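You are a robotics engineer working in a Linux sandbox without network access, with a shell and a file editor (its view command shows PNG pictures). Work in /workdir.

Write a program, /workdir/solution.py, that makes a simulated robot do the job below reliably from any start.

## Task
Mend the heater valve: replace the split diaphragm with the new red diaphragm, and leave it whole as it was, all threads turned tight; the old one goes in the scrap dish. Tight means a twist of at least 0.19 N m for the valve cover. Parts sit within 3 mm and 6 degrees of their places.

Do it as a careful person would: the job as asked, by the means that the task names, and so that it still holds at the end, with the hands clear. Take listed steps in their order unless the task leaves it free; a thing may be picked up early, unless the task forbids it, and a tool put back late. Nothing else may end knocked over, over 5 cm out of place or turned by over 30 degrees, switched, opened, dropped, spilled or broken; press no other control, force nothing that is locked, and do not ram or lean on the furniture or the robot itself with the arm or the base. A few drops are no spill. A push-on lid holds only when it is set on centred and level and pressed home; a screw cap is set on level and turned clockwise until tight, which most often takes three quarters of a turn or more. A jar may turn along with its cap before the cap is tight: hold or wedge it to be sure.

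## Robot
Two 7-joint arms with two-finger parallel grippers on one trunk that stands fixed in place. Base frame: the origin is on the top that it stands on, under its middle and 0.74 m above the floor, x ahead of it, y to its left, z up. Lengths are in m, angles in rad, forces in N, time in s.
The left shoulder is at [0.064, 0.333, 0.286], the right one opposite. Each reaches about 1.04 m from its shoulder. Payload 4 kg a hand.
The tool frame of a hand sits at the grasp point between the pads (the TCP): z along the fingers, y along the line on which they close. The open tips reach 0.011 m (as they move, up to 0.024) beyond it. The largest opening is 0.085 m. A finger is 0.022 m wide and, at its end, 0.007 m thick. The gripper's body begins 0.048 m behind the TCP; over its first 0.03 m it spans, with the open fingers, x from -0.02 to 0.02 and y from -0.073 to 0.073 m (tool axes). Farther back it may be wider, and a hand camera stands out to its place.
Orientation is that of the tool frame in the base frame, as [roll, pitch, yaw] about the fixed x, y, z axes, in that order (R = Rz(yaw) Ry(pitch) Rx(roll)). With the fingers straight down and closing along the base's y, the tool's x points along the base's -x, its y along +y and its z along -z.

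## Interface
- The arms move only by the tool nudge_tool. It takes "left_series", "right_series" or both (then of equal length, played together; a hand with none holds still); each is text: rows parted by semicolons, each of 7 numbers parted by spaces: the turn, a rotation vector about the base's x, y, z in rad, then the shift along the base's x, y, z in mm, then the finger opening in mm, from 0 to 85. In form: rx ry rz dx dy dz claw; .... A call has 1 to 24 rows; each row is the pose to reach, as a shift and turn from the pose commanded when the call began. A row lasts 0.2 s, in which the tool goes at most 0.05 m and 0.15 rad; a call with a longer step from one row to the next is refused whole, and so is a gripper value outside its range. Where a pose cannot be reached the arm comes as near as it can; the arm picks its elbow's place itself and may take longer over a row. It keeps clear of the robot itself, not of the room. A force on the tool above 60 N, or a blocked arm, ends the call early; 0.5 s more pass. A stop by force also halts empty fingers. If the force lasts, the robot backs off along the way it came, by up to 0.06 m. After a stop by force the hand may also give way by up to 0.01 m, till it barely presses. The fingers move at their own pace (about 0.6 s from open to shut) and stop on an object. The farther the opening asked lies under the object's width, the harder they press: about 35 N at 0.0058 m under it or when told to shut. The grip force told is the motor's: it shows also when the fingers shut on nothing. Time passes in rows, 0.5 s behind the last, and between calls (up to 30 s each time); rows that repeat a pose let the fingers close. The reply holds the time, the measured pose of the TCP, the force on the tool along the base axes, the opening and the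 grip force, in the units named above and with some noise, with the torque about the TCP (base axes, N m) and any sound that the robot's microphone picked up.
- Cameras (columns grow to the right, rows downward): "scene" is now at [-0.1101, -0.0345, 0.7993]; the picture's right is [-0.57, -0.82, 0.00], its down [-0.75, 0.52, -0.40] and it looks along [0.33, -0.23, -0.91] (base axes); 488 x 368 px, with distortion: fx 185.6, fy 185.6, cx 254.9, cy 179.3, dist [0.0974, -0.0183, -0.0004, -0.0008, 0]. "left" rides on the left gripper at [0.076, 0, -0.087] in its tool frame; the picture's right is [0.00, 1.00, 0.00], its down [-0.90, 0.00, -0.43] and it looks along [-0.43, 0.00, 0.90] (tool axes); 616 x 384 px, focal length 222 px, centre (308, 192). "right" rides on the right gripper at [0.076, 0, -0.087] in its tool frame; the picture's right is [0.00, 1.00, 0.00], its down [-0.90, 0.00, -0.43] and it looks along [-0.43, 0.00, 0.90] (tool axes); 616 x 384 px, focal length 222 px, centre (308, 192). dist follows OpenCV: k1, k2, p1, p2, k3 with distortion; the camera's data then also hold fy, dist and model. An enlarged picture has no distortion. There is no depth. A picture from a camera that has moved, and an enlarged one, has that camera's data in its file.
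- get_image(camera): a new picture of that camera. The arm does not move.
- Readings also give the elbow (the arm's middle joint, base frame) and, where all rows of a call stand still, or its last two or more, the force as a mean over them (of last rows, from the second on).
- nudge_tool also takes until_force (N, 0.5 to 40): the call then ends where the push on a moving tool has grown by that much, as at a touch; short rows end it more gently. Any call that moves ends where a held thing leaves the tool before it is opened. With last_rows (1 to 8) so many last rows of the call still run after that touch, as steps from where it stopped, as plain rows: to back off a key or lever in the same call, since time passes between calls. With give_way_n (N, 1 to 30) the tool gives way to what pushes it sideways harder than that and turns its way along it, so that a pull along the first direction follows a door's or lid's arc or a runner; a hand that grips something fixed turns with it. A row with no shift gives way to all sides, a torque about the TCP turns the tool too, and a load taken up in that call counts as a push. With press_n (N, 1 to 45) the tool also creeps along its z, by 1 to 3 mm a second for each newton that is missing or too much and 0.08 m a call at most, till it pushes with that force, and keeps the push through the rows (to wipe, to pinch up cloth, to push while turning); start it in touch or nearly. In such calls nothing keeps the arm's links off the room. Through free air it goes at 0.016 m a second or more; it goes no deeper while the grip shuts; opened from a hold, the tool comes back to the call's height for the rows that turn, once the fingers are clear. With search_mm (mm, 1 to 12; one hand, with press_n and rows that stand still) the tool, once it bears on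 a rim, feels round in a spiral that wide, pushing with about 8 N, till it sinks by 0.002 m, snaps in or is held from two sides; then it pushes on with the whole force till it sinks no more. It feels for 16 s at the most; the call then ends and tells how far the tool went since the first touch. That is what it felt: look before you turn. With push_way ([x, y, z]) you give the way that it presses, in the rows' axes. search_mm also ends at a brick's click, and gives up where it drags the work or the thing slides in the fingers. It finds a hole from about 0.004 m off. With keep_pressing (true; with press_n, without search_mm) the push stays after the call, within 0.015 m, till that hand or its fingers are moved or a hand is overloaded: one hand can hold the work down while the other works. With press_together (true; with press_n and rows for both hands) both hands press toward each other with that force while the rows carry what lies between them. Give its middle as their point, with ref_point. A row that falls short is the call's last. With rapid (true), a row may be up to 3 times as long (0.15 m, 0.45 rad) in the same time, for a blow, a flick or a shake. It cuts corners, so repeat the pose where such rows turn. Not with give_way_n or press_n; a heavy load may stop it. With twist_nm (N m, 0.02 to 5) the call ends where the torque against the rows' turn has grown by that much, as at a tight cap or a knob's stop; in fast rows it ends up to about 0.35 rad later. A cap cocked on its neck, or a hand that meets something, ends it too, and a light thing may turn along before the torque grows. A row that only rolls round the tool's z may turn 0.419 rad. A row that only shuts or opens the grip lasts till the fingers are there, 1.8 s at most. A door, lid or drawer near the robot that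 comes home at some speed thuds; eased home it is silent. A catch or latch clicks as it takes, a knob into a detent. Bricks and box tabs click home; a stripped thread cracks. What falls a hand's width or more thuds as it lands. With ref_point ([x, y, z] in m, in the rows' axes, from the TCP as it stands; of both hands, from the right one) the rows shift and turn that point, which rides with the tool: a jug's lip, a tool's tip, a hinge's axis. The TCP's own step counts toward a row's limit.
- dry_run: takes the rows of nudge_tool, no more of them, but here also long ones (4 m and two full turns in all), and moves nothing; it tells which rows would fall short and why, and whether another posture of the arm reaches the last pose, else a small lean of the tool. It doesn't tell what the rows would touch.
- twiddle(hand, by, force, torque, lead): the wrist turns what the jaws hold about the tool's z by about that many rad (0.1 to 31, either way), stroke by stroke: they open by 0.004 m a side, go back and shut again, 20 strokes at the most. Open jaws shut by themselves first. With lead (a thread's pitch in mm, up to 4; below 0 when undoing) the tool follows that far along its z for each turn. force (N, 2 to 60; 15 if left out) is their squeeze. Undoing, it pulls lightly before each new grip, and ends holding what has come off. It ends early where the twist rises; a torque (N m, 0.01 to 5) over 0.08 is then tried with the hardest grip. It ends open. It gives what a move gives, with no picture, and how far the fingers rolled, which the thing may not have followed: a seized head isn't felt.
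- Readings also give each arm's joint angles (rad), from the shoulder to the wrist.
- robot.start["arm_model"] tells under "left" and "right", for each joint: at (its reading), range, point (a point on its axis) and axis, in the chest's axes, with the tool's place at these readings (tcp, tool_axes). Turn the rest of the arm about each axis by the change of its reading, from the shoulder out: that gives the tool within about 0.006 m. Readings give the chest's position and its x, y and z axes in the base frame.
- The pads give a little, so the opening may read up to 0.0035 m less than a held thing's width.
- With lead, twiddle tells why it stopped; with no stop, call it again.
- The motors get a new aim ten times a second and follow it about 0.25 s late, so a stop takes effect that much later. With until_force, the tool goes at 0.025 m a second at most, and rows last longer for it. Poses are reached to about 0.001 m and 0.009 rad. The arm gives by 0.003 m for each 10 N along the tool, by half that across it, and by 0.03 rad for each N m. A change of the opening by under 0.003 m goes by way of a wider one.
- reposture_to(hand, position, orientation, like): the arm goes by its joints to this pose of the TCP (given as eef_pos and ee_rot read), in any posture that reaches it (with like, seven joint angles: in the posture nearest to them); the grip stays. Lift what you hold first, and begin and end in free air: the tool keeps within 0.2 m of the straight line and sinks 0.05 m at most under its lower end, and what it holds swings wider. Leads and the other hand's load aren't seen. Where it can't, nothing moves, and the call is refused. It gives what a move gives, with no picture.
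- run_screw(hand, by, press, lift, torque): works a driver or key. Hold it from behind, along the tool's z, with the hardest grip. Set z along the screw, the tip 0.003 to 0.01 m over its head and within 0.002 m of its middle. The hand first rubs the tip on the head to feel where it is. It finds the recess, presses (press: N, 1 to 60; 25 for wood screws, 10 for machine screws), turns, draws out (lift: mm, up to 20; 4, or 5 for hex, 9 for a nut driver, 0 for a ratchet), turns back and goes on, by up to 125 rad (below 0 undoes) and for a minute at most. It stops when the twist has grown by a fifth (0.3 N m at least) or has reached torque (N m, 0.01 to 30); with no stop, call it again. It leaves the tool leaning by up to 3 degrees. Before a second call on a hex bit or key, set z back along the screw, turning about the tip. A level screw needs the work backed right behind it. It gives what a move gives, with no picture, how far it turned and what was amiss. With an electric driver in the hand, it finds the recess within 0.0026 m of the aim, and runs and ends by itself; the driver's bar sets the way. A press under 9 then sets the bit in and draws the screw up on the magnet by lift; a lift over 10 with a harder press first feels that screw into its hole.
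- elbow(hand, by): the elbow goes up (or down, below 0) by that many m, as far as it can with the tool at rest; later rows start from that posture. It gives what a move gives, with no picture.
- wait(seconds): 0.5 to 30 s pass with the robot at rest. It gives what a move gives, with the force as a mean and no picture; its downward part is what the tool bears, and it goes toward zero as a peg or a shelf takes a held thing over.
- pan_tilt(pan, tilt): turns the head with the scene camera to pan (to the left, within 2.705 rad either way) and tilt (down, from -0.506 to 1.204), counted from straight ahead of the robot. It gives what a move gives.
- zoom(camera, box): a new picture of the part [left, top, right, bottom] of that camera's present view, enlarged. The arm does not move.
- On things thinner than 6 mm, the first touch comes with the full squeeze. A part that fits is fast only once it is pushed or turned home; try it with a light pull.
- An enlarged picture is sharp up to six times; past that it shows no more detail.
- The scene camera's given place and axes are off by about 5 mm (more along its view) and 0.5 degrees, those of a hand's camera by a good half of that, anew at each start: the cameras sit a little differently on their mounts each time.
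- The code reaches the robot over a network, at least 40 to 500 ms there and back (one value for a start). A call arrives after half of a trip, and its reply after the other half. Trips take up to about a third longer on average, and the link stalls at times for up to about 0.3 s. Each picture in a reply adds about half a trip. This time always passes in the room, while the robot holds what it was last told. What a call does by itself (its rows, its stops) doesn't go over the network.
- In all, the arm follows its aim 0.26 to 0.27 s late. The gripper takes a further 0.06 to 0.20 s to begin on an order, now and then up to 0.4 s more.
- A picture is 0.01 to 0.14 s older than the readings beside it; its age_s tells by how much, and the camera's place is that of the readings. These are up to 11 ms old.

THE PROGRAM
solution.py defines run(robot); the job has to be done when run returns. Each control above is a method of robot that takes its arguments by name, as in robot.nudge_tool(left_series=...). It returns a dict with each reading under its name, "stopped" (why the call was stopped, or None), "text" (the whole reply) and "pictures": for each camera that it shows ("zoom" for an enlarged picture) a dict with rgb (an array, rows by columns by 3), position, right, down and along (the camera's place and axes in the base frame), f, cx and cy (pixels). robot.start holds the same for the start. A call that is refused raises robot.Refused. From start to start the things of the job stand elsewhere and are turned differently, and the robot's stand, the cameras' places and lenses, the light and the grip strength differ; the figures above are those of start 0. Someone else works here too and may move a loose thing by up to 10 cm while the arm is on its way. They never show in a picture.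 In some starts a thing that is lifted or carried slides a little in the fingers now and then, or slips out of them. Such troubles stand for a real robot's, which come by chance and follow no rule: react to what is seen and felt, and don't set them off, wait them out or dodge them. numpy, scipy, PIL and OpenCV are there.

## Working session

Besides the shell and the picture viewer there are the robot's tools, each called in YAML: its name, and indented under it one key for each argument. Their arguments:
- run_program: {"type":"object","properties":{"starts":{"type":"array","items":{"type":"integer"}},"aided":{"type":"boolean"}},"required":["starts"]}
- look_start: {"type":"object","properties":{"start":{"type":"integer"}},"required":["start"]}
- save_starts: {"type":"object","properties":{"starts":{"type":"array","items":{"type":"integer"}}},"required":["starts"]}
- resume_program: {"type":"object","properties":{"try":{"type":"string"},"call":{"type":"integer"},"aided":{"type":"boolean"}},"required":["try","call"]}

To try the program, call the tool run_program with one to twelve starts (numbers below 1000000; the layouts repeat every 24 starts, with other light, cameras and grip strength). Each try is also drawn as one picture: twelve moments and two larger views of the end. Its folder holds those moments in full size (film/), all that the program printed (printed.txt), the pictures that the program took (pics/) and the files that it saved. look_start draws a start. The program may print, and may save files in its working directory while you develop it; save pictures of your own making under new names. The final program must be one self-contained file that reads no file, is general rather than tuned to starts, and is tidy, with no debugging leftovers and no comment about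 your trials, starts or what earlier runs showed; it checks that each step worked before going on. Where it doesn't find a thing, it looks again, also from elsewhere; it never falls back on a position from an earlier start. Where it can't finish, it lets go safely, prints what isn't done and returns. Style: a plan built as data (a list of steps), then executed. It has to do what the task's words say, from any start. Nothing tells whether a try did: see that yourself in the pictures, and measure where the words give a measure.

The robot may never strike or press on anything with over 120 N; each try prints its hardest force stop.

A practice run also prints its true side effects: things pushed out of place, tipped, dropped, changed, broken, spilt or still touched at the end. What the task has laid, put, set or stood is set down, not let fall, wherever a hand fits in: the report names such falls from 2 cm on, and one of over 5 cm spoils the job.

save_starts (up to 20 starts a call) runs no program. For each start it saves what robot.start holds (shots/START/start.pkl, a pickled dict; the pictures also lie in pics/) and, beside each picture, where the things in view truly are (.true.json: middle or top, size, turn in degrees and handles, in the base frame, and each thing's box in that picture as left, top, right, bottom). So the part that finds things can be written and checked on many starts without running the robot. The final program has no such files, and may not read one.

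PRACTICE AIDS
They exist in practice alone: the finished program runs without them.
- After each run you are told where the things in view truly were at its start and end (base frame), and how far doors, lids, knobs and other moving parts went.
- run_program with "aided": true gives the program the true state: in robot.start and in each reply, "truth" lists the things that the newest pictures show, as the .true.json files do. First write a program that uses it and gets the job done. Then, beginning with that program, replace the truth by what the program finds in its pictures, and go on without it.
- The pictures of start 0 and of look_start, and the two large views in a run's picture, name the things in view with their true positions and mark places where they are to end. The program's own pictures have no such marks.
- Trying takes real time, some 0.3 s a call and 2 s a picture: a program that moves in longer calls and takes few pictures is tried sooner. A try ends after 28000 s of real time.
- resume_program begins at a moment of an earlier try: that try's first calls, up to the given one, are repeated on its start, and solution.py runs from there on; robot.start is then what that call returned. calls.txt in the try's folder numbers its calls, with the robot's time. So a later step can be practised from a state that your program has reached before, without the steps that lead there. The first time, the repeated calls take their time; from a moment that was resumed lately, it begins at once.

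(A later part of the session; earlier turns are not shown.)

```bash
cd /workdir && cat src/40_arm.py; cat src/10_parts.py; cat dev/hooks.py dev/resume.py build.sh dev/lg.sh
```

```text
# ---------------------------------------------------------------- the arm and its room

# Balls (x, y, z, radius in the tool frame) that enclose the hand and the wrist.
HAND_BALLS = np.array([
    [0, -0.048, -0.035, 0.020], [0, 0.048, -0.035, 0.020],
    [0, -0.048, -0.065, 0.026], [0, 0.048, -0.065, 0.026],
    [0, 0, -0.085, 0.045], [0, 0, -0.130, 0.046], [-0.052, 0, -0.085, 0.030],
    [0.080, -0.010, -0.085, 0.025], [0.080, 0.010, -0.085, 0.025],
    [0.055, -0.028, -0.150, 0.028], [0.055, 0.028, -0.150, 0.028],
    [0, 0, -0.180, 0.048], [0, 0, -0.240, 0.052], [0, 0, -0.310, 0.062]])
# The camera mast between the arms, as upright posts (x, y, radius, bottom, top).
MAST = [(0.0, 0.0, 0.055, 0.0, 0.12), (0.04, 0.0, 0.04, 0.05, 0.12), (-0.07, 0.0, 0.045, 0.05, 0.14),
        (-0.01, 0.0, 0.035, 0.0, 0.40), (-0.05, 0.0, 0.06, 0.40, 0.90)]
LINK_RADIUS, CLEARANCE = 0.055, 0.012
PARK_RADIUS, PARK_HEIGHT = 0.35, 0.38
DETOURS = (np.array([[0.0, 0.0], [0.05, 0.0], [0.1, 0.0]]), 0.1 * ROUND[::12, :2], 0.2 * ROUND[::12, :2])
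ROW_SHIFT, ROW_TURN = 0.04, 0.125
ARM_GIVE = 0.00033
WIDE_OPEN, SHUT_TIGHT = 0.085, 0.0
ORIGIN = (np.zeros(3), np.eye(3))


def strides_along(points, axes, step):
    """How many rows each stride from one pose to the next needs, with rows of this length."""
    spins = length(turn_of(axes[1:] @ axes[:-1].transpose(0, 2, 1)))
    return np.maximum(length(np.diff(points, axis=0)) / step, spins / ROW_TURN) + 1e-6


class Room:
    """What the arm must keep off: upright posts, the leaflet and the table."""

    def __init__(self):
        self.fixed = list(MAST)
        self.things = {}
        self.leaflet = None

    def distance(self, points, skip=()):
        posts = np.array(self.fixed + [post for name, own in self.things.items()
                                       if name not in skip for post in own])
        x, y, z = (points[..., k, None] for k in range(3))
        across = np.sqrt((x - posts[:, 0]) ** 2 + (y - posts[:, 1]) ** 2) - posts[:, 2]
        along = np.maximum(z - posts[:, 4], posts[:, 3] - z)
        outside = np.sqrt(np.maximum(across, 0) ** 2 + np.maximum(along, 0) ** 2)
        nearest = (outside + np.minimum(np.maximum(across, along), 0)).min(-1)
        if self.leaflet is not None:
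            nearest = np.minimum(nearest, leaflet_distance(self.leaflet, points) - 0.008)
        return nearest

    def screens(self):
        """What hides the table from a camera."""
        boxes = np.array([[[x - 0.9 * r, y - 0.9 * r, bottom], [x + 0.9 * r, y + 0.9 * r, top]]
                          for x, y, r, bottom, top in self.fixed])
        screens = {"robot": (ORIGIN, boxes)}
        if self.leaflet is not None:
            half = LEAFLET_WIDTH / 2 + 0.012
            screens["leaflet"] = ((self.leaflet[0], self.leaflet[1] @ FACE),
                                  [[[-half, 0, -0.01], [half, 0.01, LEAFLET_SLOPE + 0.012]]])
            screens["its foot"] = (self.leaflet, [[[-half, -0.008, -0.01], [half, LEAFLET_DEPTH + 0.01, 0.005]]])
        return screens


class Arm:
    """One arm: its readings, its commanded pose, what it holds, and what poses suit it."""

    def __init__(self, robot, hand, room):
        self.robot, self.hand, self.room = robot, hand, room
        model = robot.start["arm_model"][hand]
        joints = np.array(model["point"]) + robot.start["chest position"]
        self.shoulder = np.array([*joints[0, :2], joints[1, 2]])
        self.upper = length(joints[3] - joints[1])
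        self.fore = length(joints[5] - joints[3])
        self.wrist = length(np.array(model["tcp"]) - model["point"][5])
        self.roll_sign = np.sign(np.array(model["axis"][6]) @ np.array(model["tool_axes"])[:, 2])
        room.fixed += [(*self.shoulder[:2], 0.050, 0.0, 0.20), (*self.shoulder[:2], 0.068, 0.20, 0.35)]
        self.reply = robot.start
        self.aim = self.pose
        self.first_place = np.array(self.bearing(self.aim[0]))
        self.park_bearing = 0.7 * self.first_place[1]
        self.opening = WIDE_OPEN
        self.held = self.in_hand = self.held_width = self.lost = None
        self.gains, self.mount = np.ones(3), np.zeros(6)
        self.gains *= white_balance([self.view(robot.start["pictures"][hand])], TABLE_HUE)
        self.first_view = self.view(robot.start["pictures"][hand])
        self.camera = compose(invert(self.pose), self.first_view.told)

    # -- readings

    def read(self, name):
        return np.array(self.reply[f"{self.hand}_{name}"])

    @property
    def pose(self):
        return self.read("eef_pos"), Rotation.from_euler("xyz", self.read("ee_rot")).as_matrix()

    @property
    def width(self):
        return float(self.read("grip_width"))

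    @property
    def force(self):
        return self.read("wrist_force")

    @property
    def foot(self):
        """Where the foot of the held part is."""
        return compose(self.pose, self.in_hand)[0]

    @property
    def sag(self):
        """How far the held part could slide down and still be in the fingers."""
        top = self.in_hand[0] + height_of(self.held) * self.in_hand[1][:, 2]
        return max(tip_reach(self.held_width) - top[2], 0.004)

    @property
    def carry_height(self):
        return self.sag + 0.014

    def is_at(self, pose, within):
        """Whether the tool, out to a span from its TCP, is at this pose."""
        point, axes = self.pose
        return max(length(point - pose[0]), 0.14 * length(turn_of(axes.T @ pose[1]))) < within

    def twist_about(self, point):
        """The torque on the hand about the vertical through this point."""
        return float((self.read("moment") + np.cross(self.pose[0] - point, self.force))[2])

    # -- pictures

    def own_screens(self, pose):
        screens = {"fingers": (pose, finger_boxes(self.width))}
        if self.held:
            screens[self.held.name] = compose(pose, self.in_hand), boxes_of(self.held.posts)
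        return screens

    def view(self, picture):
        return View(picture, self.gains, self.mount, {**self.room.screens(), **self.own_screens(self.pose)})

    def look(self):
        return self.view(self.robot.get_image(camera=self.hand)["pictures"][self.hand])

    def pixels_of(self, points):
        """Where points given in the tool frame lie in the camera's picture."""
        local = (points - self.camera[0]) @ self.camera[1]
        return self.first_view.centre + self.first_view.focal * local[..., :2] / np.maximum(local[..., 2:], 1e-6)

    def zoom(self, points):
        """An enlarged picture that takes in these points."""
        size = np.array(self.first_view.rgb.shape[1::-1])
        pixels = self.pixels_of((points - self.pose[0]) @ self.pose[1])
        low, high = pixels.min(0), pixels.max(0)
        half = size * np.clip(((high - low) / size).max(), 1 / 6, 0.9) / 2
        middle = np.clip((low + high) / 2, half, size - half)
        box = [int(value) for value in (*(middle - half), *(middle + half))]
        return self.view(self.robot.zoom(camera=self.hand, box=box)["pictures"]["zoom"])

    def sight(self, points, axes, targets):
        """For each tool pose, which of the targets its camera sees."""
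        local = np.einsum("nkj,nji->nki", targets - points[:, None], axes)
        pixels, size = self.pixels_of(local), np.array(self.first_view.rgb.shape[1::-1])
        return ((pixels > 20) & (pixels < size - 20)).all(-1) & ~hidden(self.camera[0], local, self.own_screens(ORIGIN))

    # -- judging poses

    def bearing(self, points):
        """Distance and direction of points from the arm's foot."""
        offset = points[..., :2] - self.shoulder[:2]
        return length(offset), np.arctan2(offset[..., 1], offset[..., 0])

    def over(self, radius, bearing, height):
        return self.shoulder * [1, 1, 0] + np.expand_dims(radius, -1) * heading(bearing) + np.multiply.outer(height, UP)

    def parked(self, roll, forward=0.0):
        """A pose high over the table, with the hand turned by roll.  It is drawn back, or lies forward of
        that by a share of the way to where the hand first stood; to the sides there may be walls."""
        park = np.array([PARK_RADIUS, self.park_bearing])
        radius, bearing = park + forward * (self.first_place - park)
        return self.over(radius, bearing, PARK_HEIGHT), hand_axes(bearing + roll, 0.0)

    def strain(self, points, axes, skip=(), opening=None):
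        """For each tool pose: 0 if it is easy to reach, elbow up, and clear of everything;
        about 1 where a joint's limit or an obstacle is met."""
        z = axes[..., 2] + 0 * points
        wrist = points - self.wrist * z
        offset = wrist - self.shoulder
        span, level = length(offset), length(offset[..., :2])
        out = unit(offset * [1, 1, 0])
        across = np.cross(UP, out)
        bend = np.arccos(np.clip((self.upper ** 2 + span ** 2 - self.fore ** 2) / (2 * self.upper * span), -1, 1))
        rise = np.arctan2(offset[..., 2], level) + bend
        elbow = self.shoulder + self.upper * (np.cos(rise)[..., None] * out + np.sin(rise)[..., None] * UP)
        forearm = unit(wrist - elbow)
        hinge = unit(np.cross(forearm, z))
        flex, twist, roll = np.arccos(np.clip([dot(forearm, z), dot(hinge, across), -dot(hinge, axes[..., 1])], -1, 1))

        links = np.stack([elbow, (elbow + wrist) / 2, (self.shoulder + 2 * elbow) / 3], -2)
        gap = np.minimum(self.hand_gap(points, axes, skip, opening),
                         self.room.distance(links, skip).min(-1) - LINK_RADIUS)
        if self.room.leaflet is not None:
            # Behind a leaning hand the elbow may swing out and down by as much.
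            for way in (-1, 1):
                swing = way * length(z[..., :2])[..., None] * across - (1 + z[..., 2:]) * UP
                swung = elbow + self.upper * np.sin(bend)[..., None] * swing
                links = np.stack([swung, (swung + wrist) / 2], -2)
                gap = np.minimum(gap, leaflet_distance(self.room.leaflet, links).min(-1) - LINK_RADIUS)

        excess = [(0.260 - span) / 0.016, (span - 0.705) / 0.025, (0.15 - level) / 0.06, (-0.5 - out[..., 0]) / 0.3,
                  (0.35 - flex) / 0.25, (flex - 1.8) / 0.2, (twist - 1.7) / 0.5, (roll - 2.45) / 0.45,
                  1 - gap / CLEARANCE]
        return np.maximum(excess, 0).max(0)

    def hand_gap(self, points, axes, skip, opening):
        """For each tool pose, how far the hand and what it holds keep from the obstacles and the table."""
        half = (self.width if opening is None else opening) / 2 + 0.006
        balls = np.vstack([HAND_BALLS, [[0, -half, 0.006, 0.013], [0, half, 0.006, 0.013]]])
        if self.held:
            rim = self.held.posts[0][0] * ROUND[::12] - max(self.sag - 0.008, 0) * UP
            balls = np.vstack([balls, np.insert(self.in_hand[0] + rim @ self.in_hand[1].T, 3, 0.002, axis=1)])
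        centres = points[..., None, :] + np.einsum("...ij,kj->...ki", axes, balls[:, :3])
        over_table = centres[..., :len(HAND_BALLS), 2] - HAND_BALLS[:, 3] + 0.006
        return np.minimum((self.room.distance(centres, skip) - balls[:, 3]).min(-1), over_table.min(-1))

    def roll_at(self, points, axes):
        """The hand's yaw, counted from straight away from the arm's foot."""
        return wrap(yaw_and_lean(axes)[0] - self.bearing(points)[1])

    @property
    def roll(self):
        """The same for the commanded pose, on the side that the last joint is wound to."""
        wound = -self.roll_sign * self.read("joint angles")[6]
        return wound + wrap(self.roll_at(*self.aim) - wound)

    # -- moving

    def play(self, poses, opening=None, **options):
        """Runs through the poses, a row each; tells why the arm stopped early, if it did."""
        if opening is not None:
            self.opening = min(opening, WIDE_OPEN)
        for first in range(0, len(poses), 24):
            part = poses[first:first + 24]
            rows = [[*turn_of(axes @ self.aim[1].T), *(1000 * (point - self.aim[0])), 1000 * self.opening]
                    for point, axes in part]
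            series = ";".join(" ".join(f"{value:.4f}" for value in row) for row in rows)
            self.reply = self.robot.nudge_tool(**{self.hand + "_series": series}, **options)
            self.aim = self.pose if self.reply["stopped"] or "search_mm" in options else part[-1]
            if "press_n" in options and not self.reply["stopped"]:
                # Pressing has sunk the commanded pose below the tool by as much as the arm gives.
                self.aim = raised(self.aim, self.pose[0][2] - ARM_GIVE * self.force[2] - self.aim[0][2])
            if self.held and (self.width < 0.7 * self.held_width or "left the tool" in str(self.reply["stopped"])):
                self.lost, self.held = self.held, None
                raise Trouble(f"the {self.lost.name} slipped out of the fingers")
            if self.reply["stopped"]:
                return self.reply["stopped"]
        return None

    def line(self, goal, step=ROW_SHIFT):
        """The rows of a straight move to the goal."""
        shift, spin = goal[0] - self.aim[0], turn_of(goal[1] @ self.aim[1].T)
        count = int(max(1, np.ceil(length(shift) / step), np.ceil(length(spin) / ROW_TURN)))
        return [(self.aim[0] + shift * k / count, turn_by(spin * k / count) @ self.aim[1])
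                for k in range(1, count + 1)]

    def move(self, goal, step=ROW_SHIFT, opening=None, **options):
        return self.play(self.line(goal, step), opening, **options)

    def rise_to(self, height, step=ROW_SHIFT):
        self.move(raised(self.aim, max(height - self.aim[0][2], 0)), step)

    def unwind(self):
        """Close to its foot the arm may wind up its shoulder joints; turns them back, high in free air."""
        if abs(self.read("joint angles")[2]) > 1.25:
            self.rise_to(PARK_HEIGHT)
            point, axes = self.parked(0.0)
            self.reply = self.robot.reposture_to(hand=self.hand, position=point.tolist(),
                                                 orientation=Rotation.from_matrix(axes).as_euler("xyz").tolist(),
                                                 like=[-self.park_bearing, 0.1, 0.0, 1.5, 0.0, 1.5, 0.0])
            self.aim = self.pose

    def rest(self, **options):
        """Plays rows that stand still, which also gives the force as a mean."""
        self.play([self.aim] * 4, **options)

    def fingers(self, opening):
        self.play([self.aim] * 2, opening)

    def route(self, goal, bulge, opening):
        """A way that swings round the arm's foot, bulging outward and sideways, at heights that keep it
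        clear, and low with a load.  Gives its cost and its poses."""
        ends = []
        for pose, roll in ((self.aim, self.roll), (goal, self.roll_at(*goal))):
            yaw, lean = yaw_and_lean(pose[1])
            askew = turn_of(hand_axes(yaw, lean).T @ pose[1])
            ends.append(np.array([*self.bearing(pose[0]), roll, lean, *askew]))
        path = np.linspace(*ends, 41)
        path[:, :2] += np.outer(np.sin(np.linspace(0, np.pi, len(path))), bulge / [1, PARK_RADIUS])
        track = self.over(path[:, 0], path[:, 1], 0.0)
        axes = hand_axes(path[:, 1] + path[:, 2], path[:, 3]) @ turn_by(path[:, 4:])
        strides = strides_along(track, axes, ROW_SHIFT) * ROW_SHIFT

        first, last = self.aim[0][2], goal[0][2]
        lowest = min(first, last)
        if self.held:
            lowest = min(lowest, self.carry_height - min((axes @ self.in_hand[0])[:, 2]))
        heights = np.sort(np.append(np.arange(lowest, 0.45, 0.012), (first, last)))
        points = track[:, None] + heights[:, None] * UP
        toll = 2 + 300 * self.strain(points, axes[:, None], opening=opening) ** 2 + heights * (25 if self.held else -1)
        climb = np.cumsum(toll * np.gradient(heights), 1)
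        level = np.searchsorted(heights, first)
        total, came_from = np.abs(climb[0] - climb[0, level]), [np.full(len(heights), level)]
        for k, stride in enumerate(strides, 1):
            options = total + stride * toll[k] + np.abs(climb[k, :, None] - climb[k])
            total = options.min(1)
            came_from.append(options.argmin(1))

        level = np.searchsorted(heights, last)
        cost, cells = total[level], []
        for k in reversed(range(len(path))):
            way = 1 if came_from[k][level] > level else -1
            cells += [(k, index) for index in range(level, came_from[k][level] + way, way)]
            level = came_from[k][level]
        stations, levels = np.array(cells[::-1]).T
        return cost, points[stations, levels], axes[stations]

    def way_to(self, goal, opening):
        """The poses of the best way to the goal; None if none is clear."""
        ways = []
        for bulges in DETOURS:
            ways += [self.route(goal, bulge, opening) for bulge in bulges]
            _, points, axes = min(ways, key=lambda way: way[0])
            strain = self.strain(points, axes, opening=opening)
            excess = strain.max() - max(strain[0], strain[-1])
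            if excess < 0.5:
                break
        return (points, axes) if excess < 1 else None

    def travel(self, goal, opening=None):
        """Goes to the goal by a way that is clear."""
        if not self.is_at(self.aim, 0.004):
            self.aim = self.pose
        way = self.way_to(goal, max(self.width, opening or 0))
        if way is None:
            raise Trouble("there is no clear way")
        points, axes = way
        rows = np.append(0, np.cumsum(strides_along(points, axes, 0.015 if self.held else 0.025)))
        marks = np.interp(np.linspace(0, rows[-1], int(rows[-1]) + 2)[1:], rows, np.arange(len(rows)))
        between = Slerp(np.arange(len(axes)), Rotation.from_matrix(axes))(marks).as_matrix()
        places = np.stack([np.interp(marks, np.arange(len(points)), values) for values in points.T], -1)
        stopped = self.play(list(zip(places, between)), opening)
        if not stopped and not self.is_at(goal, 0.0016):
            self.aim = self.pose
            stopped = self.move(goal)
        if stopped or not self.is_at(goal, 0.006):
            self.aim = self.pose
            raise Trouble(f"the arm did not get there ({stopped})")

    def settle(self, point):
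        """Corrects the commanded pose till the hand stands right over the point."""
        for _ in range(3):
            error = (point - self.pose[0]) * [1, 1, 0]
            if length(error) < 0.0006:
                break
            self.move((self.aim[0] + 0.7 * error, self.aim[1]))

# ---------------------------------------------------------------- the things

# A round part, measured from the middle of its foot.
#   edges: circles at which a shade ends, as (shade, radius, height on the side that faces the
#          camera, height on the far side, +1 if the shade lies inside and -1 if outside)
#   posts: upright cylinders (radius, bottom, top) that make it up; the last one is gripped
#   seat:  height of its foot in the valve;  bite: height down to which the pads may reach
#   guide: the last length of its way into the valve, on which it can no longer go astray
Part = namedtuple("Part", "name edges posts seat bite guide", defaults=(None, None, 0.0008))
UNSEEN = np.nan

COVER = Part("valve cover", (("yellow", 0.0378, 0.0012, 0.0141, 1), ("light", 0.0035, 0.0545, 0.0545, -1)),
             ((0.0375, 0.0, 0.014), (0.026, 0.014, 0.031), (0.0155, 0.031, 0.054)), 0.045, 0.036)
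PIN = Part("push pin", (("white", 0.01845, 0.0017, 0.003, 1),),
           ((0.0185, 0.0, 0.003), (0.0105, 0.003, 0.019), (0.003, 0.019, 0.056)), 0.053, 0.023, 0.007)
NEW = Part("red diaphragm", (("red", 0.028, 0.0024, 0.005, 1),),
           ((0.028, 0.0, 0.005), (0.007, 0.005, 0.018)), 0.050, 0.0075)
OLD = NEW._replace(name="split diaphragm", edges=(("black", *NEW.edges[0][1:]),))

# The shut valve is known by its cover, the open one by its rim and what lies within.
SHUT = Part("valve", (("yellow", 0.0378, UNSEEN, 0.0594, 1),), ((0.0375, 0.0, 0.076), (0.0155, 0.076, 0.099)))
WHOLE = SHUT._replace(edges=(("yellow", 0.0378, 0.046, 0.0594, 1), ("yellow", 0.003, UNSEEN, 0.1076, -1)))
RIM = ("brass", 0.0332, UNSEEN, 0.056, 1)
EMPTY = Part("valve", (RIM, ("brass", 0.02165, 0.051, 0.051, -1)), ((0.035, 0.0, 0.05), (0.007, 0.05, 0.068)))
WORN = EMPTY._replace(edges=(RIM, ("brass", 0.02845, 0.0546, 0.0549, -1)))
MENDED = EMPTY._replace(edges=(RIM, ("brass", 0.029, 0.0562, 0.0545, -1)))
DISH = Part("scrap dish", None, ((0.072, 0.0, 0.02),))

# The things that have the shade of a part.
LOOKALIKES = {PIN.name: ("valve", DISH.name), COVER.name: ("valve",), DISH.name: ("valve",)}

SURFACES = {"table": 0.0, "mat": 0.008}
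PLATE_RADIUS, PLATE_HEIGHT, RIM_HEIGHT = 0.075, 0.035, 0.056
THREAD_LENGTH, THREAD_PITCH = 0.005, 0.002
DISH_SIDE, DISH_FLOOR = 0.11, 0.004

# The leaflet stands on a foot and leans back.  Its drawings (across, up the slope, radius)
# have the colours of the real parts.
LEAFLET_WIDTH, LEAFLET_DEPTH, LEAFLET_SLOPE, LEAFLET_LEAN = 0.42, 0.193, 0.305, np.pi / 6
LEAFLET_DRAWINGS = np.array([[0.134, 0.064, 0.03], [0.0, 0.082, 0.022], [-0.135, 0.082, 0.012],
                             [0.0, 0.229, 0.008], [-0.128, 0.195, 0.008]])
LEAFLET_BLANKS = np.array([[u, s] for u in (-0.195, -0.066, 0.06, 0.195) for s in (0.012, 0.14, 0.19, 0.235)])
FACE = turn_by([-LEAFLET_LEAN, 0, 0])


def leaflet_distance(leaflet, points):
    """Distance of points from the leaflet, whose pose is the middle of its front edge."""
    u, v, z = np.moveaxis((points - leaflet[0]) @ leaflet[1], -1, 0)
    front = z * np.sin(LEAFLET_LEAN) - v * np.cos(LEAFLET_LEAN)
    top = LEAFLET_SLOPE * np.cos(LEAFLET_LEAN)
    section = np.maximum(np.maximum(front, -v), np.maximum(v - LEAFLET_DEPTH, z - top))
    side = np.abs(u) - LEAFLET_WIDTH / 2
    return np.hypot(np.maximum(section, 0), np.maximum(side, 0)) + np.minimum(np.maximum(section, side), 0)


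def height_of(part):
    return part.posts[-1][2]


def boxes_of(posts):
    return np.array([[[-radius, -radius, bottom], [radius, radius, top]] for radius, bottom, top in posts])


def tip_reach(opening):
    """How far the fingertips stand out beyond the TCP."""
    return 0.0235 - 0.0125 * (opening / 0.085) ** 2


def finger_boxes(opening):
    """Boxes in the tool frame that enclose what the camera sees of its own gripper."""
    half, reach = opening / 2, tip_reach(opening)
    one = np.array([[[-0.012, half - 0.001, -0.05], [0.012, half + 0.0085, reach + 0.0005]],
                    [[-0.012, half, -0.05], [0.012, half + 0.016, reach - 0.007]],
                    [[-0.02, half, -0.08], [0.02, 0.04 + 0.9 * half, reach - 0.046]]])
    return np.vstack([one, np.sort(one * [1, -1, 1], axis=1), [[[-0.04, -0.075, -0.08], [0.018, 0.075, -0.05]]]])


def hidden(eye, points, screens):
    """Which points are screened from the eye; each named screen is a pose with boxes in it."""
    found = np.zeros(points.shape[:-1], bool)
    for (origin, axes), boxes in screens.values():
        start = (eye - origin) @ axes
        slowness = 1 / (np.moveaxis((points - eye) @ axes, -1, 0) + 1e-12)
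        for low, high in boxes:
            enter, leave = 0.0, 0.995
            for k in range(3):
                a, b = (low[k] - start[k]) * slowness[k], (high[k] - start[k]) * slowness[k]
                enter, leave = np.maximum(enter, np.minimum(a, b)), np.minimum(leave, np.maximum(a, b))
            found |= enter < leave
    return found

# ======== development log (not part of the final program)
import json as _json, time as _time, traceback as _tb
np.set_printoptions(precision=4, suppress=True, linewidth=250)
_LOG = open('log.txt', 'w'); _T = {}; _N = [0]; _J = []; _TAG = ['']
def log(*a): print(*a, file=_LOG, flush=True)
def _mm(v): return np.round(np.asarray(v) * 1000, 1).tolist()
_TN = {'valve': 'heater valve'}
def _truth(part):
    t = _T.get(_TN.get(part.name, part.name))
    if not t: return ''
    c = np.array(t['centre']); c[2] -= t['size'][2] / 2 if t['tilt'] < 3 else height_of(part) / 2
    return c, t['tilt']
class _Spy:
    def __init__(s, r): s.r = r; s.start = r.start; s.Refused = r.Refused; s.see(r.start)
    def see(s, r):
        for t in r.get('truth') or []: _T[t['name']] = t
    def __getattr__(s, n):
        def call(**k):
            _N[0] += 1; r = getattr(s.r, n)(**k); s.see(r)
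            h = k.get('camera') or k.get('hand') or ('left' if 'left_series' in k else 'right')
            if n in ('zoom', 'get_image'):
                a = _J[0].arms[h != 'left']
                log(f'  {_N[0]} {n} {h}')
                open('views.jsonl', 'a').write(_json.dumps(dict(n=_N[0], tag=_TAG[0], valve=_J[0].poses['valve'][0].tolist() if 'valve' in _J[0].poses else None, in_hand=a.held and [x.tolist() for x in a.in_hand], tool=[x.tolist() for x in a.pose], hand=h, width=a.width, held=a.held and a.held.name, mount=a.mount.tolist(), gains=a.gains.tolist(), truth=list(_T.values()), fitted=[p.name for p in _J[0].fitted])) + '\n')
            elif h + '_eef_pos' in r:
                R = Rotation.from_euler('xyz', r[h + '_ee_rot']).as_matrix(); y, l = yaw_and_lean(R)
                o = {x: v for x, v in k.items() if 'series' not in x}; rows = k.get(h + '_series', '').count(';') + 1
                log(f"  {_N[0]} {n[:5]} {h[0]} x{rows} {o or ''} t{r['time']} p{_mm(r[h+'_eef_pos'])} y{np.degrees(y):.0f} l{np.degrees(l):.1f} F{r[h+'_wrist_force']} M{r[h+'_moment']} {'foot'+str(_mm(compose((np.array(r[h+'_eef_pos']),R),_J[0].arm.in_hand)[0])) if _J and _J[0].arm and _J[0].arm.held else ''} w{r[h+'_grip_width']} g{r[h+'_gripper_force']} q{np.round(r[h+'_joint angles'],1).tolist()}",
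                    ('STOP ' + r['stopped'][:150]) if r['stopped'] else '', *['HEARD ' + x for x in r['text'].split('\n') if 'sound' in x.lower() or 'heard' in x.lower()])
            return r
        return call
_fit = fit
def fit(part, views, frame, slack, within=None, **k):
    pose, q = _fit(part, views, frame, slack, within, **k); t = _truth(part)
    log(f'    fit {part.name} {"hand" if within else ""} q{q:.2f} at{_mm(pose[0])} tilt{np.degrees(tilt_of(pose[1][:,2])):.1f}', f'err{_mm(pose[0]-t[0])} T{t[1]}' if t else '',
        f'inhand{_mm(compose(invert(frame),pose)[0])} a{np.degrees(yaw_and_lean(pose[1].T@frame[1])[1]):.1f}' if within else '')
    return pose, q
_fs = fit_solid
def fit_solid(part, views, places):
    t0 = _time.process_time(); pose, q = _fs(part, views, places); t = _T.get(part.name, {})
    log(f'    solid {part.name} s{q:.2f} at{_mm(pose[0])} axis{pose[1][:,2].round(2)} tilt{np.degrees(tilt_of(pose[1][:,2])):.0f} mid{_mm(pose[0]+height_of(part)/2*pose[1][:,2])} T{t.get("centre")} {t.get("tilt")} {_time.process_time()-t0:.0f}s')
    return pose, q
_fp = find_pin
def find_pin(views, places):
    t0 = _time.process_time(); pose, q = _fp(views, places); t = _T.get(PIN.name, {}); mid = pose[0] + 0.028 * pose[1][:, 2]
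    log(f'    solid {PIN.name} s{q:.2f} {"near" if len(places) < 1500 else "far"} tilt{np.degrees(tilt_of(pose[1][:,2])):.0f} mid{_mm(mid)} T{t.get("centre")} {t.get("tilt")} e{1000*apart(mid, np.array(t.get("centre", [0,0,0]))):.0f} {_time.process_time()-t0:.0f}s')
    return pose, q
_cal = calibrate
def calibrate(views, valve):
    r = _cal(views, valve); log('    calibrate', _mm(r[0]), _mm(r[1][0]), _mm(r[2])); return r
def _wrap(name):
    f = getattr(Repair, name)
    def g(self, *a, **k):
        t0 = _time.process_time(); r = f(self, *a, **k)
        log(f'    {name}', getattr(a[0], 'name', a[0]) if a and not isinstance(a[0], np.ndarray) else '', '->', _mm(r[0]) if isinstance(r, tuple) else r, f'{_time.process_time()-t0:.1f}s'); return r
    setattr(Repair, name, g)
for _n in ('spot', 'free_place', 'lower'): _wrap(_n)
_tw = Arm.twist_about
def _t(self, p): r = _tw(self, p); log('    twist', round(r, 3)); return r
Arm.twist_about = _t
_init = Repair.__init__
def _i(self, robot): _J.append(self); _init(self, robot)
Repair.__init__ = _i
def _step(title, f):
    def g(self, *a):
        log('==', title)
        try: f(self, *a)
        except Exception as e: log('!!', repr(e), [x.name for x in _tb.extract_tb(e.__traceback__)][1:]); raise
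    return g
_co = carry_out
def carry_out(robot, repair, title, step, *a): return _co(robot, repair, title, _step(title, step), *a)
_run = run
def run(robot):
    _run(_Spy(robot)); log('cpu', _time.process_time(), 'calls', _N[0])

# ---- practice only: go on from a moment of an earlier try
import pickle as _pk
def run(robot):
    now = robot.start
    spy = _Spy(robot); spy.start = _pk.load(open(f'/workdir/shots/{_START}/start.pkl', 'rb'))
    J = Repair(spy); J.arm = a = J.arms[_HAND]
    for x in J.arms: x.reply = now; x.aim = x.pose
    a.opening = a.width
    J.fitted = list(_FITTED)
    x, y, yaw = _LEAF; axes = turn_by(np.radians(yaw) * UP); J.room.leaflet = (np.array([x, y, 0]) - axes @ [0, 0.098, 0], axes)
    J.note(J.valve, level_at(_VALVE))
    for p, x in _THINGS: J.note(p, level_at(x))
    J.look()
    global ATTEMPTS; ATTEMPTS = 4
    for s in _STEPS: carry_out(spy, J, *s)
#!/bin/bash
# build.sh [dev]
cd /workdir; cat src/[0-9]*.py > solution.py; [ "$1" = dev ] && cat dev/hooks.py >> solution.py
python -c "import ast;ast.parse(open('solution.py').read())"; wc -l solution.py
#!/bin/bash
# lg.sh run from to : compact log
sed -n "${2:-1},${3:-\$}p" /workdir/runs/$1/log.txt | sed -E "s/ q\[.*\]//; s/; the commanded pose is now the measured one//; s/stopped in row/row/; s/ \((left|right) hand\)//; s/, /,/g; s/'//g; s/nudge //" | cut -c1-${W:-210}
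```

```bash
cd /workdir && sed -n 1375,1410p runs/051_start440/solution.py; W=230 dev/lg.sh 051_start440 1 40; echo; tail -32 runs/052_start440/solution.py | head -14; cat runs/052_start440/log.txt | cut -c1-200 | head -40; echo; cat runs/053_start440/log.txt | cut -c1-200 | head -50
```

```text
    def lift_clear(self, of_valve):
        arm = self.arm
        height = self.valve_top + arm.sag + 0.006 if of_valve else arm.carry_height
        arm.move(raised(arm.aim, max(height - arm.foot[2], 0)), step=0.012)

    def draw_out(self, part):
        """Slides a flat part away from the arm's foot, under the tips of the shut fingers."""
        arm, place = self.arm, self.poses[part.name][0] * [1, 1, 0]
        radius, bearing = arm.bearing(place)
        side, lean, spin = (grid.ravel() for grid in np.meshgrid(
            np.linspace(-0.9, 0.9, 7), np.linspace(0.3, 1.0, 8), YAWS[::2]))
        axes, choices = hand_axes(bearing + side, lean) @ turn_by(spin[:, None] * UP), []
        points = arm.over(radius + 0.016, bearing, 0.008) - tip_reach(SHUT_TIGHT) * axes[:, :, 2]
        for end in arm.over(0.115, bearing + np.linspace(-0.6, 0.6, 5), 0.0):
            shifts = np.array([0.03 * UP, *np.linspace(0, end - place, 3)])
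            cost = arm.strain(points + shifts[:, None], axes, [part.name], SHUT_TIGHT).max(0) + 0.1 * lean
            cost += self.easiest(part, level_at(end), hold_on(part, LEANS[-1]), [part.name])[1]
            choices.append((cost.min(), (points[np.argmin(cost)], axes[np.argmin(cost)]), end))
        _, goal, end = min(choices, key=lambda choice: choice[0])
        arm.fingers(SHUT_TIGHT)
        arm.travel(raised(goal, 0.03))
        if not arm.move(raised(goal, -0.012), step=0.002, until_force=3):
            raise Trouble(f"the fingers did not reach the {part.name}")
        arm.move((arm.aim[0] + end - place, arm.aim[1]), step=0.004, **LIGHT_PRESS)
        self.note(part, level_at(end))
        arm.move(raised(arm.aim, 0.05), step=0.01)
        arm.fingers(clear_opening(part))

    def outward(self, point, radius):
        """The least shift that takes a point, if it lies below the valve's rim, this far from the valve's axis."""
        offset = (point - self.centre) * [1, 1, 0]
        return unit(offset) * max(radius - length(offset), 0) * (point[2] < RIM_HEIGHT - 0.008)

    def righting(self, part, pose, post, place):
        """The best way to grip a fallen part across one of its posts, and to swing it upright over the place:
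        its cost, the hand's pose for the grip, the hold at the end, and the width.  On edge, the part would roll."""
== fit the red diaphragm
  1 l x2  t312.8 p[171.3,334.7,74.2] y23 l29.6 F[0.5,0.2,-0.6] M[0.02,-0.01,-0.02]  w0.085 g0.0 
  2 zoom left
    fit red diaphragm  q0.00 at[165.0,333.0,0.0] tilt0.0 err[61.0,18.0,0.0] T0 
    spot red diaphragm -> [122.0,322.0,4.0] 0.1s
    fit red diaphragm  q1.00 at[105.6,316.3,1.6] tilt1.3 err[1.6,1.3,1.6] T0 
  3 l x2  t315.0 p[171.1,334.6,74.1] y22 l29.6 F[-0.7,-0.2,-1.0] M[-0.01,0.04,0.0]  w0.0 g16.0 
  4 l x24  t320.4 p[161.1,292.2,92.9] y-141 l-9.5 F[-0.5,0.7,0.7] M[-0.02,0.03,0.01]  w0.0 g16.9 
  5 l x4  t321.8 p[134.2,298.7,56.1] y-158 l-14.6 F[-0.7,0.5,-0.1] M[0.04,-0.07,-0.04]  w0.0 g15.8 
  6 l x1  t322.7 p[134.3,298.6,56.3] y-158 l-14.6 F[0.7,-0.9,-0.2] M[-0.02,0.02,0.03]  w0.0 g16.0 
  7 l x21 {until_force: 3} t324.3 p[134.0,298.8,49.8] y-158 l-14.6 F[1.0,0.1,-0.3] M[0.0,-0.02,0.03]  w0.0 g16.0 
!! Trouble(the fingers did not reach the red diaphragm) [fit_in,pick_up,approach,draw_out]
  8 l x2  t325.7 p[136.0,297.7,49.0] y-158 l-14.9 F[2.3,-0.5,-1.4] M[-0.05,-0.04,-0.05]  w0.0539 g0.1 
  9 l x16  t326.7 p[136.7,296.1,55.1] y-158 l-14.9 F[1.5,-1.1,0.5] M[0.03,0.04,0.04]  w0.0544 g0.1 STOP row 3: the arm was blocked (arm near the robots body)
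== fit the red diaphragm
  10 l x17  t330.8 p[109.7,197.9,181.5] y-88 l28.6 F[-0.2,0.3,-0.5] M[0.0,0.0,-0.03]  w0.0852 g0.1 
  11 l x1  t331.6 p[108.6,193.6,181.2] y-88 l28.6 F[0.1,-0.3,0.4] M[0.01,0.02,0.01]  w0.0852 g0.1 
  12 get_image left
  13 l x13  t335.1 p[224.9,309.2,181.0] y-2 l28.6 F[-0.2,1.3,-0.1] M[0.0,0.02,0.01]  w0.0852 g0.0 
  14 l x1  t335.9 p[226.6,311.6,180.7] y-3 l28.4 F[-0.2,-1.1,0.3] M[0.0,-0.03,0.0]  w0.0852 g0.0 
  15 get_image left
  16 l x13  t339.5 p[119.4,437.0,181.3] y83 l28.8 F[-0.4,-0.9,-0.1] M[0.01,-0.01,-0.02]  w0.0852 g0.1 
  17 get_image left
    solid red diaphragm s0.83 at[101.6,314.7,2.6] axis[0.12 0.02 0.99] tilt7 mid[102.6,314.9,11.6] T[0.104,0.315,0.009] 0 0s
  18 l x16  t344.1 p[144.1,311.8,113.2] y-6 l28.6 F[0.2,-0.6,-0.1] M[-0.04,0.0,-0.02]  w0.0852 g0.0 
  19 zoom left
  20 l x5  t346.0 p[142.9,302.1,113.2] y-20 l28.7 F[-1.2,-0.4,-0.7] M[-0.02,0.02,-0.04]  w0.0852 g0.1 
  21 l x1  t346.8 p[142.3,300.0,113.9] y-20 l28.8 F[0.3,-0.8,0.5] M[0.03,-0.04,-0.03]  w0.0852 g0.2 
  22 zoom left
  23 l x5  t348.7 p[130.2,283.1,114.2] y-49 l28.6 F[-0.1,0.1,0.8] M[0.02,-0.02,-0.01]  w0.0852 g0.1 
  24 zoom left
    solid red diaphragm s0.89 at[104.0,315.2,1.2] axis[-0.04  0.04  1.  ] tilt3 mid[103.7,315.6,10.2] T[0.104,0.315,0.009] 0 0s
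  25 l x2  t351.1 p[130.6,283.0,113.5] y-48 l28.7 F[0.5,-0.4,0.9] M[-0.02,-0.04,0.02]  w0.0 g15.6 
  26 l x19  t355.6 p[134.1,300.3,58.9] y-158 l-20.4 F[-0.4,1.2,-0.8] M[0.01,0.01,0.0]  w0.0 g15.9 
  27 l x1  t356.4 p[134.3,300.1,58.9] y-159 l-20.3 F[0.3,0.1,0.0] M[0.02,0.0,0.0]  w0.0 g15.8 
  28 l x21 {until_force: 3} t362.7 p[133.0,299.6,29.8] y-159 l-20.3 F[0.2,0.1,0.6] M[-0.03,-0.01,-0.01]  w0.0 g16.0 STOP row 17: the force on the tool changed by as much as was asked; the commanded pose now lies on the rows line,a
  29 l x21 {press_n: 6,push_way: [0,0,-1]} t367.5 p[157.5,223.7,24.9] y-159 l-20.5 F[-1.0,3.0,5.4] M[0.13,0.02,0.03]  w0.0 g15.1 
  30 l x5  t369.2 p[158.5,222.3,73.5] y-159 l-20.3 F[0.0,-0.9,0.3] M[0.02,0.03,0.0]  w0.0 g15.8 
  31 l x2  t370.6 p[158.3,222.4,73.4] y-159 l-20.3 F[0.1,0.1,-0.6] M[-0.01,-0.02,-0.02]  w0.0361 g0.1 
  32 l x12  t375.7 p[130.2,233.1,74.0] y-90 l29.8 F[0.3,0.5,0.3] M[0.01,-0.01,0.02]  w0.0361 g0.2 

    spy = _Spy(robot); spy.start = _pk.load(open('/workdir/shots/440/start.pkl', 'rb'))
    J = Repair(spy); J.arm = a = J.arms[0]
    for x in J.arms: x.reply = now; x.aim = x.pose
    a.opening = a.width
    J.room.leaflet = (np.array([0.347809, 0.205901, 0.]), np.array([[-0.01, 0.99995, 0], [-0.99995, -0.01, 0], [0, 0, 1.]]))
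    J.fitted = []
    J.note(EMPTY, level_at([0.279, 0.282, 0]))
    for p, x in ((DISH, [0.125, 0.087, 0]), (COVER, [0.212, 0.472, 0.008]), (PIN, [0.271, 0.13, 0]), (OLD, [0.126, 0.085, 0.004]), (NEW, [0.165, 0.333, 0])): J.note(p, level_at(x))
    global ATTEMPTS; ATTEMPTS = 3
    carry_out(spy, J, *FITTING[0])

def _exp(J, a, spy):
    place = np.array([0.104, 0.315, 0]); radius, bearing = a.bearing(place)
    J.note(NEW, level_at(place))
  1 nudge l x2  t313.3 p[180.1, 336.3, 74.3] y15 l29.7 F[-0.2, -0.3, 0.2] M[0.01, 0.02, 0.03]  w0.0001 g16.1 q[0.2, 0.6, 0.5, 2.4, -0.3, 0.8, 0.3] 
== TRY 0.012 -0.6 0.75 1.83 3 [0.104 0.315 0.   ] 0.9638287065543855
  2 nudge l x24  t318.8 p[150.9, 290.0, 98.6] y-147 l-11.9 F[0.1, -0.5, -0.1] M[-0.01, -0.03, 0.01]  w0.0001 g16.1 q[0.5, 0.6, -0.2, 2.4, 0.2, 0.9, 1.7] 
  3 nudge l x4  t320.2 p[132.6, 294.8, 51.4] y-158 l-15.5 F[-0.8, -0.3, -0.5] M[-0.01, 0.02, -0.02]  w0.0001 g16.4 q[0.6, 0.8, -0.2, 2.4, 0.3, 0.7, 1.6] 
  4 nudge l x1  t321.0 p[132.9, 294.8, 51.5] y-158 l-15.5 F[-0.4, 0.1, 0.1] M[-0.06, 0.01, -0.01]  w0.0001 g16.2 q[0.6, 0.8, -0.2, 2.4, 0.3, 0.7, 1.6] 
the arm did not get there (None)
  5 nudge l x24 {'until_force': 3} t322.2 p[132.9, 294.8, 51.5] y-158 l-15.5 F[-0.9, -0.2, 0.7] M[-0.01, 0.02, -0.02]  w0.0001 g16.2 q[0.6, 0.8, -0.2, 2.4, 0.3, 0.7, 1.6] 
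  6 nudge l x16 {'until_force': 3} t323.6 p[132.5, 294.9, 51.4] y-159 l-15.5 F[0.5, 0.7, -0.9] M[-0.01, -0.02, 0.02]  w0.0001 g16.6 q[0.6, 0.8, -0.2, 2.4, 0.3, 0.7, 1.6] 
tip [122.6, 307.0, 33.8]
  7 zoom left
  8 nudge l x5 {'press_n': 3, 'push_way': [0, 0, -1]} t325.4 p[141.9, 291.9, 47.2] y-159 l-15.6 F[0.0, -1.1, 0.7] M[0.01, -0.02, -0.03]  w0.0001 g16.2 q[0.6, 0.8, -0.2, 2.4, 0.3, 0.8, 1.6] 
  9 zoom left
tip [132.0, 304.0, 29.7] [0.104, 0.315, 0.009]
  10 nudge l x6 {'press_n': 3, 'push_way': [0, 0, -1]} t327.4 p[151.3, 289.2, 41.4] y-159 l-15.6 F[0.4, 0.7, 0.4] M[0.02, 0.01, 0.01]  w0.0001 g16.6 q[0.6, 0.8, -0.2, 2.3, 0.3, 0.8, 1.6] 
  11 zoom left
tip [141.4, 301.3, 23.9] [0.104, 0.315, 0.009]
  12 nudge l x3  t328.7 p[151.3, 289.1, 71.7] y-159 l-15.5 F[-0.3, 0.7, -0.4] M[0.04, 0.0, -0.01]  w0.0001 g16.4 q[0.6, 0.7, -0.2, 2.3, 0.3, 0.9, 1.6] 
== TRY 0.012 -0.6 0.75 1.57 8 [0.104 0.315 0.   ] 1.6477462106440222
  13 nudge l x6  t330.6 p[131.0, 294.5, 50.5] y-144 l-1.1 F[0.8, 0.2, -0.4] M[-0.01, 0.01, 0.0]  w0.0001 g16.1 q[0.7, 0.8, -0.2, 2.4, 0.3, 0.8, 1.4] 
  14 nudge l x1  t331.4 p[131.2, 294.6, 50.7] y-144 l-1.3 F[0.3, 0.4, 0.6] M[0.01, -0.01, 0.01]  w0.0001 g15.8 q[0.7, 0.8, -0.2, 2.4, 0.3, 0.8, 1.4] 
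the arm did not get there (None)
  15 nudge l x24 {'until_force': 3} t336.9 p[129.2, 302.6, 48.4] y-144 l-1.4 F[7.4, 7.9, 1.8] M[0.2, -0.16, -0.34]  w0.0001 g16.1 q[1.0, 0.8, 0.3, 2.4, -0.1, 0.7, 1.9] STOP stopped in row 6 (left hand
tip [119.2, 315.8, 31.7]
  16 zoom left
  17 nudge l x6 {'press_n': 8, 'push_way': [0, 0, -1]} t338.9 p[137.4, 297.3, 37.5] y-144 l-2.1 F[0.0, 0.0, 0.2] M[0.01, -0.03, 0.0]  w0.0001 g16.4 q[1.0, 0.8, 0.3, 2.4, -0.1, 0.7, 1.9] 
  18 zoom left
tip [127.2, 310.2, 20.7] [0.104, 0.315, 0.009]
  19 nudge l x6 {'press_n': 8, 'push_way': [0, 0, -1]} t340.9 p[147.3, 293.8, 23.5] y-144 l-2.1 F[-0.6, 0.4, 1.4] M[-0.03, 0.02, -0.01]  w0.0001 g16.1 q[0.9, 0.9, 0.2, 2.3, -0.1, 0.7, 1.9] 
  20 zoom left
tip [137.1, 306.8, 6.8] [0.104, 0.315, 0.009]
  21 nudge l x3  t342.3 p[147.3, 294.6, 52.8] y-144 l-2.1 F[-0.4, -0.2, -0.4] M[0.02, 0.0, 0.03]  w0.0001 g15.8 q[0.9, 0.8, 0.3, 2.3, -0.0, 0.8, 1.9] 
== TRY 0.008 -0.3 0.75 1.57 3 [0.104 0.315 0.   ] 1.9321816851822562
  22 nudge l x8  t344.6 p[131.7, 298.2, 52.7] y-127 l-0.4 F[-0.1, -1.1, -0.5] M[-0.03, -0.02, 0.02]  w0.0001 g15.7 q[0.8, 0.8, 0.3, 2.4, -0.2, 0.8, 1.9] 
  23 nudge l x1  t345.4 p[131.7, 298.1, 52.8] y-127 l-0.5 F[0.0, 0.5, 0.2] M[0.0, 0.02, -0.02]  w0.0001 g16.2 q[0.8, 0.8, 0.3, 2.4, -0.2, 0.8, 1.9] 
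the arm did not get there (None)
  24 nudge l x24 {'until_force': 3} t347.6 p[131.1, 298.5, 48.9] y-127 l-0.5 F[-0.6, -0.2, -0.1] M[-0.03, 0.01, 0.0]  w0.0001 g16.5 q[0.8, 0.8, 0.3, 2.4, -0.2, 0.7, 1.9] 
  25 nudge l x17 {'until_force': 3} t348.8 p[131.0, 298.5, 48.9] y-127 l-0.5 F[-0.3, -0.1, 0.6] M[-0.01, 0.0, 0.0]  w0.0001 g16.3 q[0.8, 0.8, 0.3, 2.4, -0.2, 0.7, 1.9] 
tip [118.1, 307.9, 31.6]
  26 zoom left
  27 nudge l x6 {'press_n': 3, 'push_way': [0, 0, -1]} t350.8 p[140.6, 295.2, 43.2] y-127 l-0.5 F[-0.2, 0.1, 0.5] M[-0.02, 0.04, 0.01]  w0.0001 g16.4 q[0.8, 0.8, 0.3, 2.4, -0.2, 0.8, 1.9] 

  1 nudge l x2  t313.3 p[180.1, 336.3, 74.3] y15 l29.7 F[-0.2, -0.3, 0.2] M[0.01, 0.02, 0.03]  w0.0001 g16.1 q[0.2, 0.6, 0.5, 2.4, -0.3, 0.8, 0.3] 
== TRY 0.0185 -0.3 0.7 1.83 3 [0.104 0.315 0.   ] 1.1039232829304806
  2 nudge l x24  t318.8 p[143.1, 297.1, 61.0] y-140 l-13.4 F[0.4, -0.6, -0.1] M[-0.01, -0.02, 0.02]  w0.0001 g16.1 q[0.4, 0.7, -0.2, 2.4, 0.2, 0.8, 1.7] 
  3 nudge l x1  t319.6 p[134.8, 299.4, 51.1] y-145 l-15.4 F[-0.7, -0.3, -0.5] M[-0.01, 0.03, -0.02]  w0.0001 g16.4 q[0.4, 0.7, -0.2, 2.4, 0.2, 0.7, 1.7] 
  4 nudge l x24 {'until_force': 3} t325.0 p[134.5, 300.8, 28.1] y-145 l-15.4 F[-0.8, 0.1, 1.0] M[-0.05, 0.02, -0.01]  w0.0001 g16.2 q[0.4, 0.8, -0.1, 2.4, 0.2, 0.6, 1.6] 
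  5 nudge l x13 {'until_force': 3} t326.2 p[134.5, 300.8, 27.8] y-145 l-15.4 F[-0.5, 0.5, 1.4] M[0.03, -0.02, 0.01]  w0.0001 g16.5 q[0.4, 0.8, -0.1, 2.4, 0.2, 0.6, 1.6] STOP stopped in row 3 (left han
tip [122.2, 309.6, 9.8]
  6 zoom left
  7 nudge l x6 {'press_n': 3, 'push_way': [0, 0, -1]} t328.2 p[144.1, 297.3, 25.5] y-145 l-15.4 F[0.2, 0.0, -0.8] M[-0.02, -0.01, 0.02]  w0.0001 g16.1 q[0.4, 0.8, -0.1, 2.4, 0.2, 0.7, 1.6] 
  8 zoom left
tip [131.8, 306.1, 7.5] [0.104, 0.315, 0.009]
  9 nudge l x6 {'press_n': 3, 'push_way': [0, 0, -1]} t330.1 p[152.4, 295.0, 22.6] y-145 l-15.5 F[-1.4, -0.1, 3.2] M[0.06, 0.03, 0.03]  w0.0001 g15.8 q[0.4, 0.8, -0.1, 2.4, 0.2, 0.7, 1.7] 
  10 zoom left
tip [140.1, 303.9, 4.7] [0.104, 0.315, 0.009]
  11 nudge l x3  t331.5 p[153.3, 294.1, 51.7] y-145 l-15.4 F[-0.8, 0.3, -0.4] M[-0.03, -0.03, 0.02]  w0.0001 g16.2 q[0.4, 0.7, -0.2, 2.4, 0.2, 0.8, 1.7] 
== TRY 0.0185 -0.3 0.7 1.83 8 [0.104 0.315 0.   ] 1.1039232829304806
  12 nudge l x2  t332.6 p[134.2, 300.0, 52.1] y-145 l-15.5 F[0.4, -1.3, 0.2] M[0.02, 0.02, -0.01]  w0.0001 g16.3 q[0.4, 0.7, -0.2, 2.4, 0.2, 0.7, 1.6] 
  13 nudge l x24 {'until_force': 3} t338.0 p[134.5, 299.2, 27.8] y-145 l-15.4 F[0.0, -0.2, 1.1] M[0.0, 0.0, 0.01]  w0.0001 g16.3 q[0.4, 0.8, -0.2, 2.4, 0.2, 0.6, 1.6] 
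  14 nudge l x13 {'until_force': 3} t339.3 p[134.5, 299.3, 27.7] y-145 l-15.4 F[-0.6, 0.6, 1.4] M[0.01, 0.02, 0.0]  w0.0001 g15.9 q[0.4, 0.8, -0.2, 2.4, 0.2, 0.6, 1.6] STOP stopped in row 4 (left hand
tip [122.3, 308.2, 9.7]
  15 zoom left
  16 nudge l x6 {'press_n': 8, 'push_way': [0, 0, -1]} t341.2 p[141.4, 297.4, 25.8] y-146 l-15.9 F[-2.6, 1.1, 5.4] M[0.09, 0.14, -0.02]  w0.0001 g15.9 q[0.4, 0.8, -0.2, 2.4, 0.2, 0.7, 1.6] 
  17 zoom left
tip [129.0, 306.4, 8.0] [0.113, 0.312, 0.022]
  18 nudge l x6 {'press_n': 8, 'push_way': [0, 0, -1]} t343.2 p[150.5, 294.4, 22.7] y-145 l-15.8 F[-3.8, 1.9, 8.0] M[0.17, 0.12, 0.02]  w0.0001 g16.1 q[0.4, 0.8, -0.2, 2.4, 0.2, 0.7, 1.6] 
  19 zoom left
tip [138.1, 303.5, 4.9] [0.104, 0.314, 0.009]
  20 nudge l x3  t344.6 p[152.6, 292.8, 50.3] y-145 l-15.4 F[-0.2, 0.5, 0.0] M[0.02, -0.01, -0.01]  w0.0001 g16.5 q[0.4, 0.7, -0.2, 2.4, 0.2, 0.8, 1.7] 
== TRY 0.0175 -0.3 0.8 1.83 2 [0.104 0.314 0.   ] 1.238231705475548
  21 nudge l x3  t345.9 p[134.9, 298.5, 48.5] y-148 l-20.3 F[0.4, 0.1, 0.6] M[-0.04, -0.02, -0.02]  w0.0001 g16.4 q[0.4, 0.8, -0.2, 2.3, 0.2, 0.8, 1.6] 
  22 nudge l x24 {'until_force': 3} t351.6 p[133.6, 297.5, 27.1] y-148 l-20.2 F[0.1, -1.0, 1.3] M[0.0, -0.02, 0.02]  w0.0001 g15.7 q[0.4, 0.9, -0.2, 2.3, 0.2, 0.8, 1.6] STOP stopped in row 24 (left ha
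tip [120.2, 307.6, 10.7]
  23 zoom left
  24 nudge l x6 {'press_n': 2, 'push_way': [0, 0, -1]} t353.5 p[142.9, 294.5, 25.6] y-148 l-20.2 F[0.0, 0.5, 0.4] M[-0.02, -0.04, 0.01]  w0.0001 g16.3 q[0.4, 0.9, -0.2, 2.3, 0.2, 0.8, 1.6] 
  25 zoom left
tip [129.5, 304.6, 9.2] [0.104, 0.315, 0.009]
  26 nudge l x6 {'press_n': 2, 'push_way': [0, 0, -1]} t355.5 p[152.2, 290.9, 22.0] y-148 l-20.2 F[0.7, 0.5, -0.3] M[0.0, 0.02, -0.01]  w0.0001 g16.3 q[0.4, 0.9, -0.2, 2.3, 0.2, 0.8, 1.6] 
  27 zoom left
tip [138.8, 301.0, 5.6] [0.104, 0.315, 0.009]
  28 nudge l x3  t356.8 p[151.3, 290.2, 52.7] y-148 l-20.2 F[0.9, 0.2, 0.2] M[0.02, -0.02, -0.04]  w0.0001 g16.5 q[0.4, 0.8, -0.2, 2.3, 0.2, 0.9, 1.6] 
```

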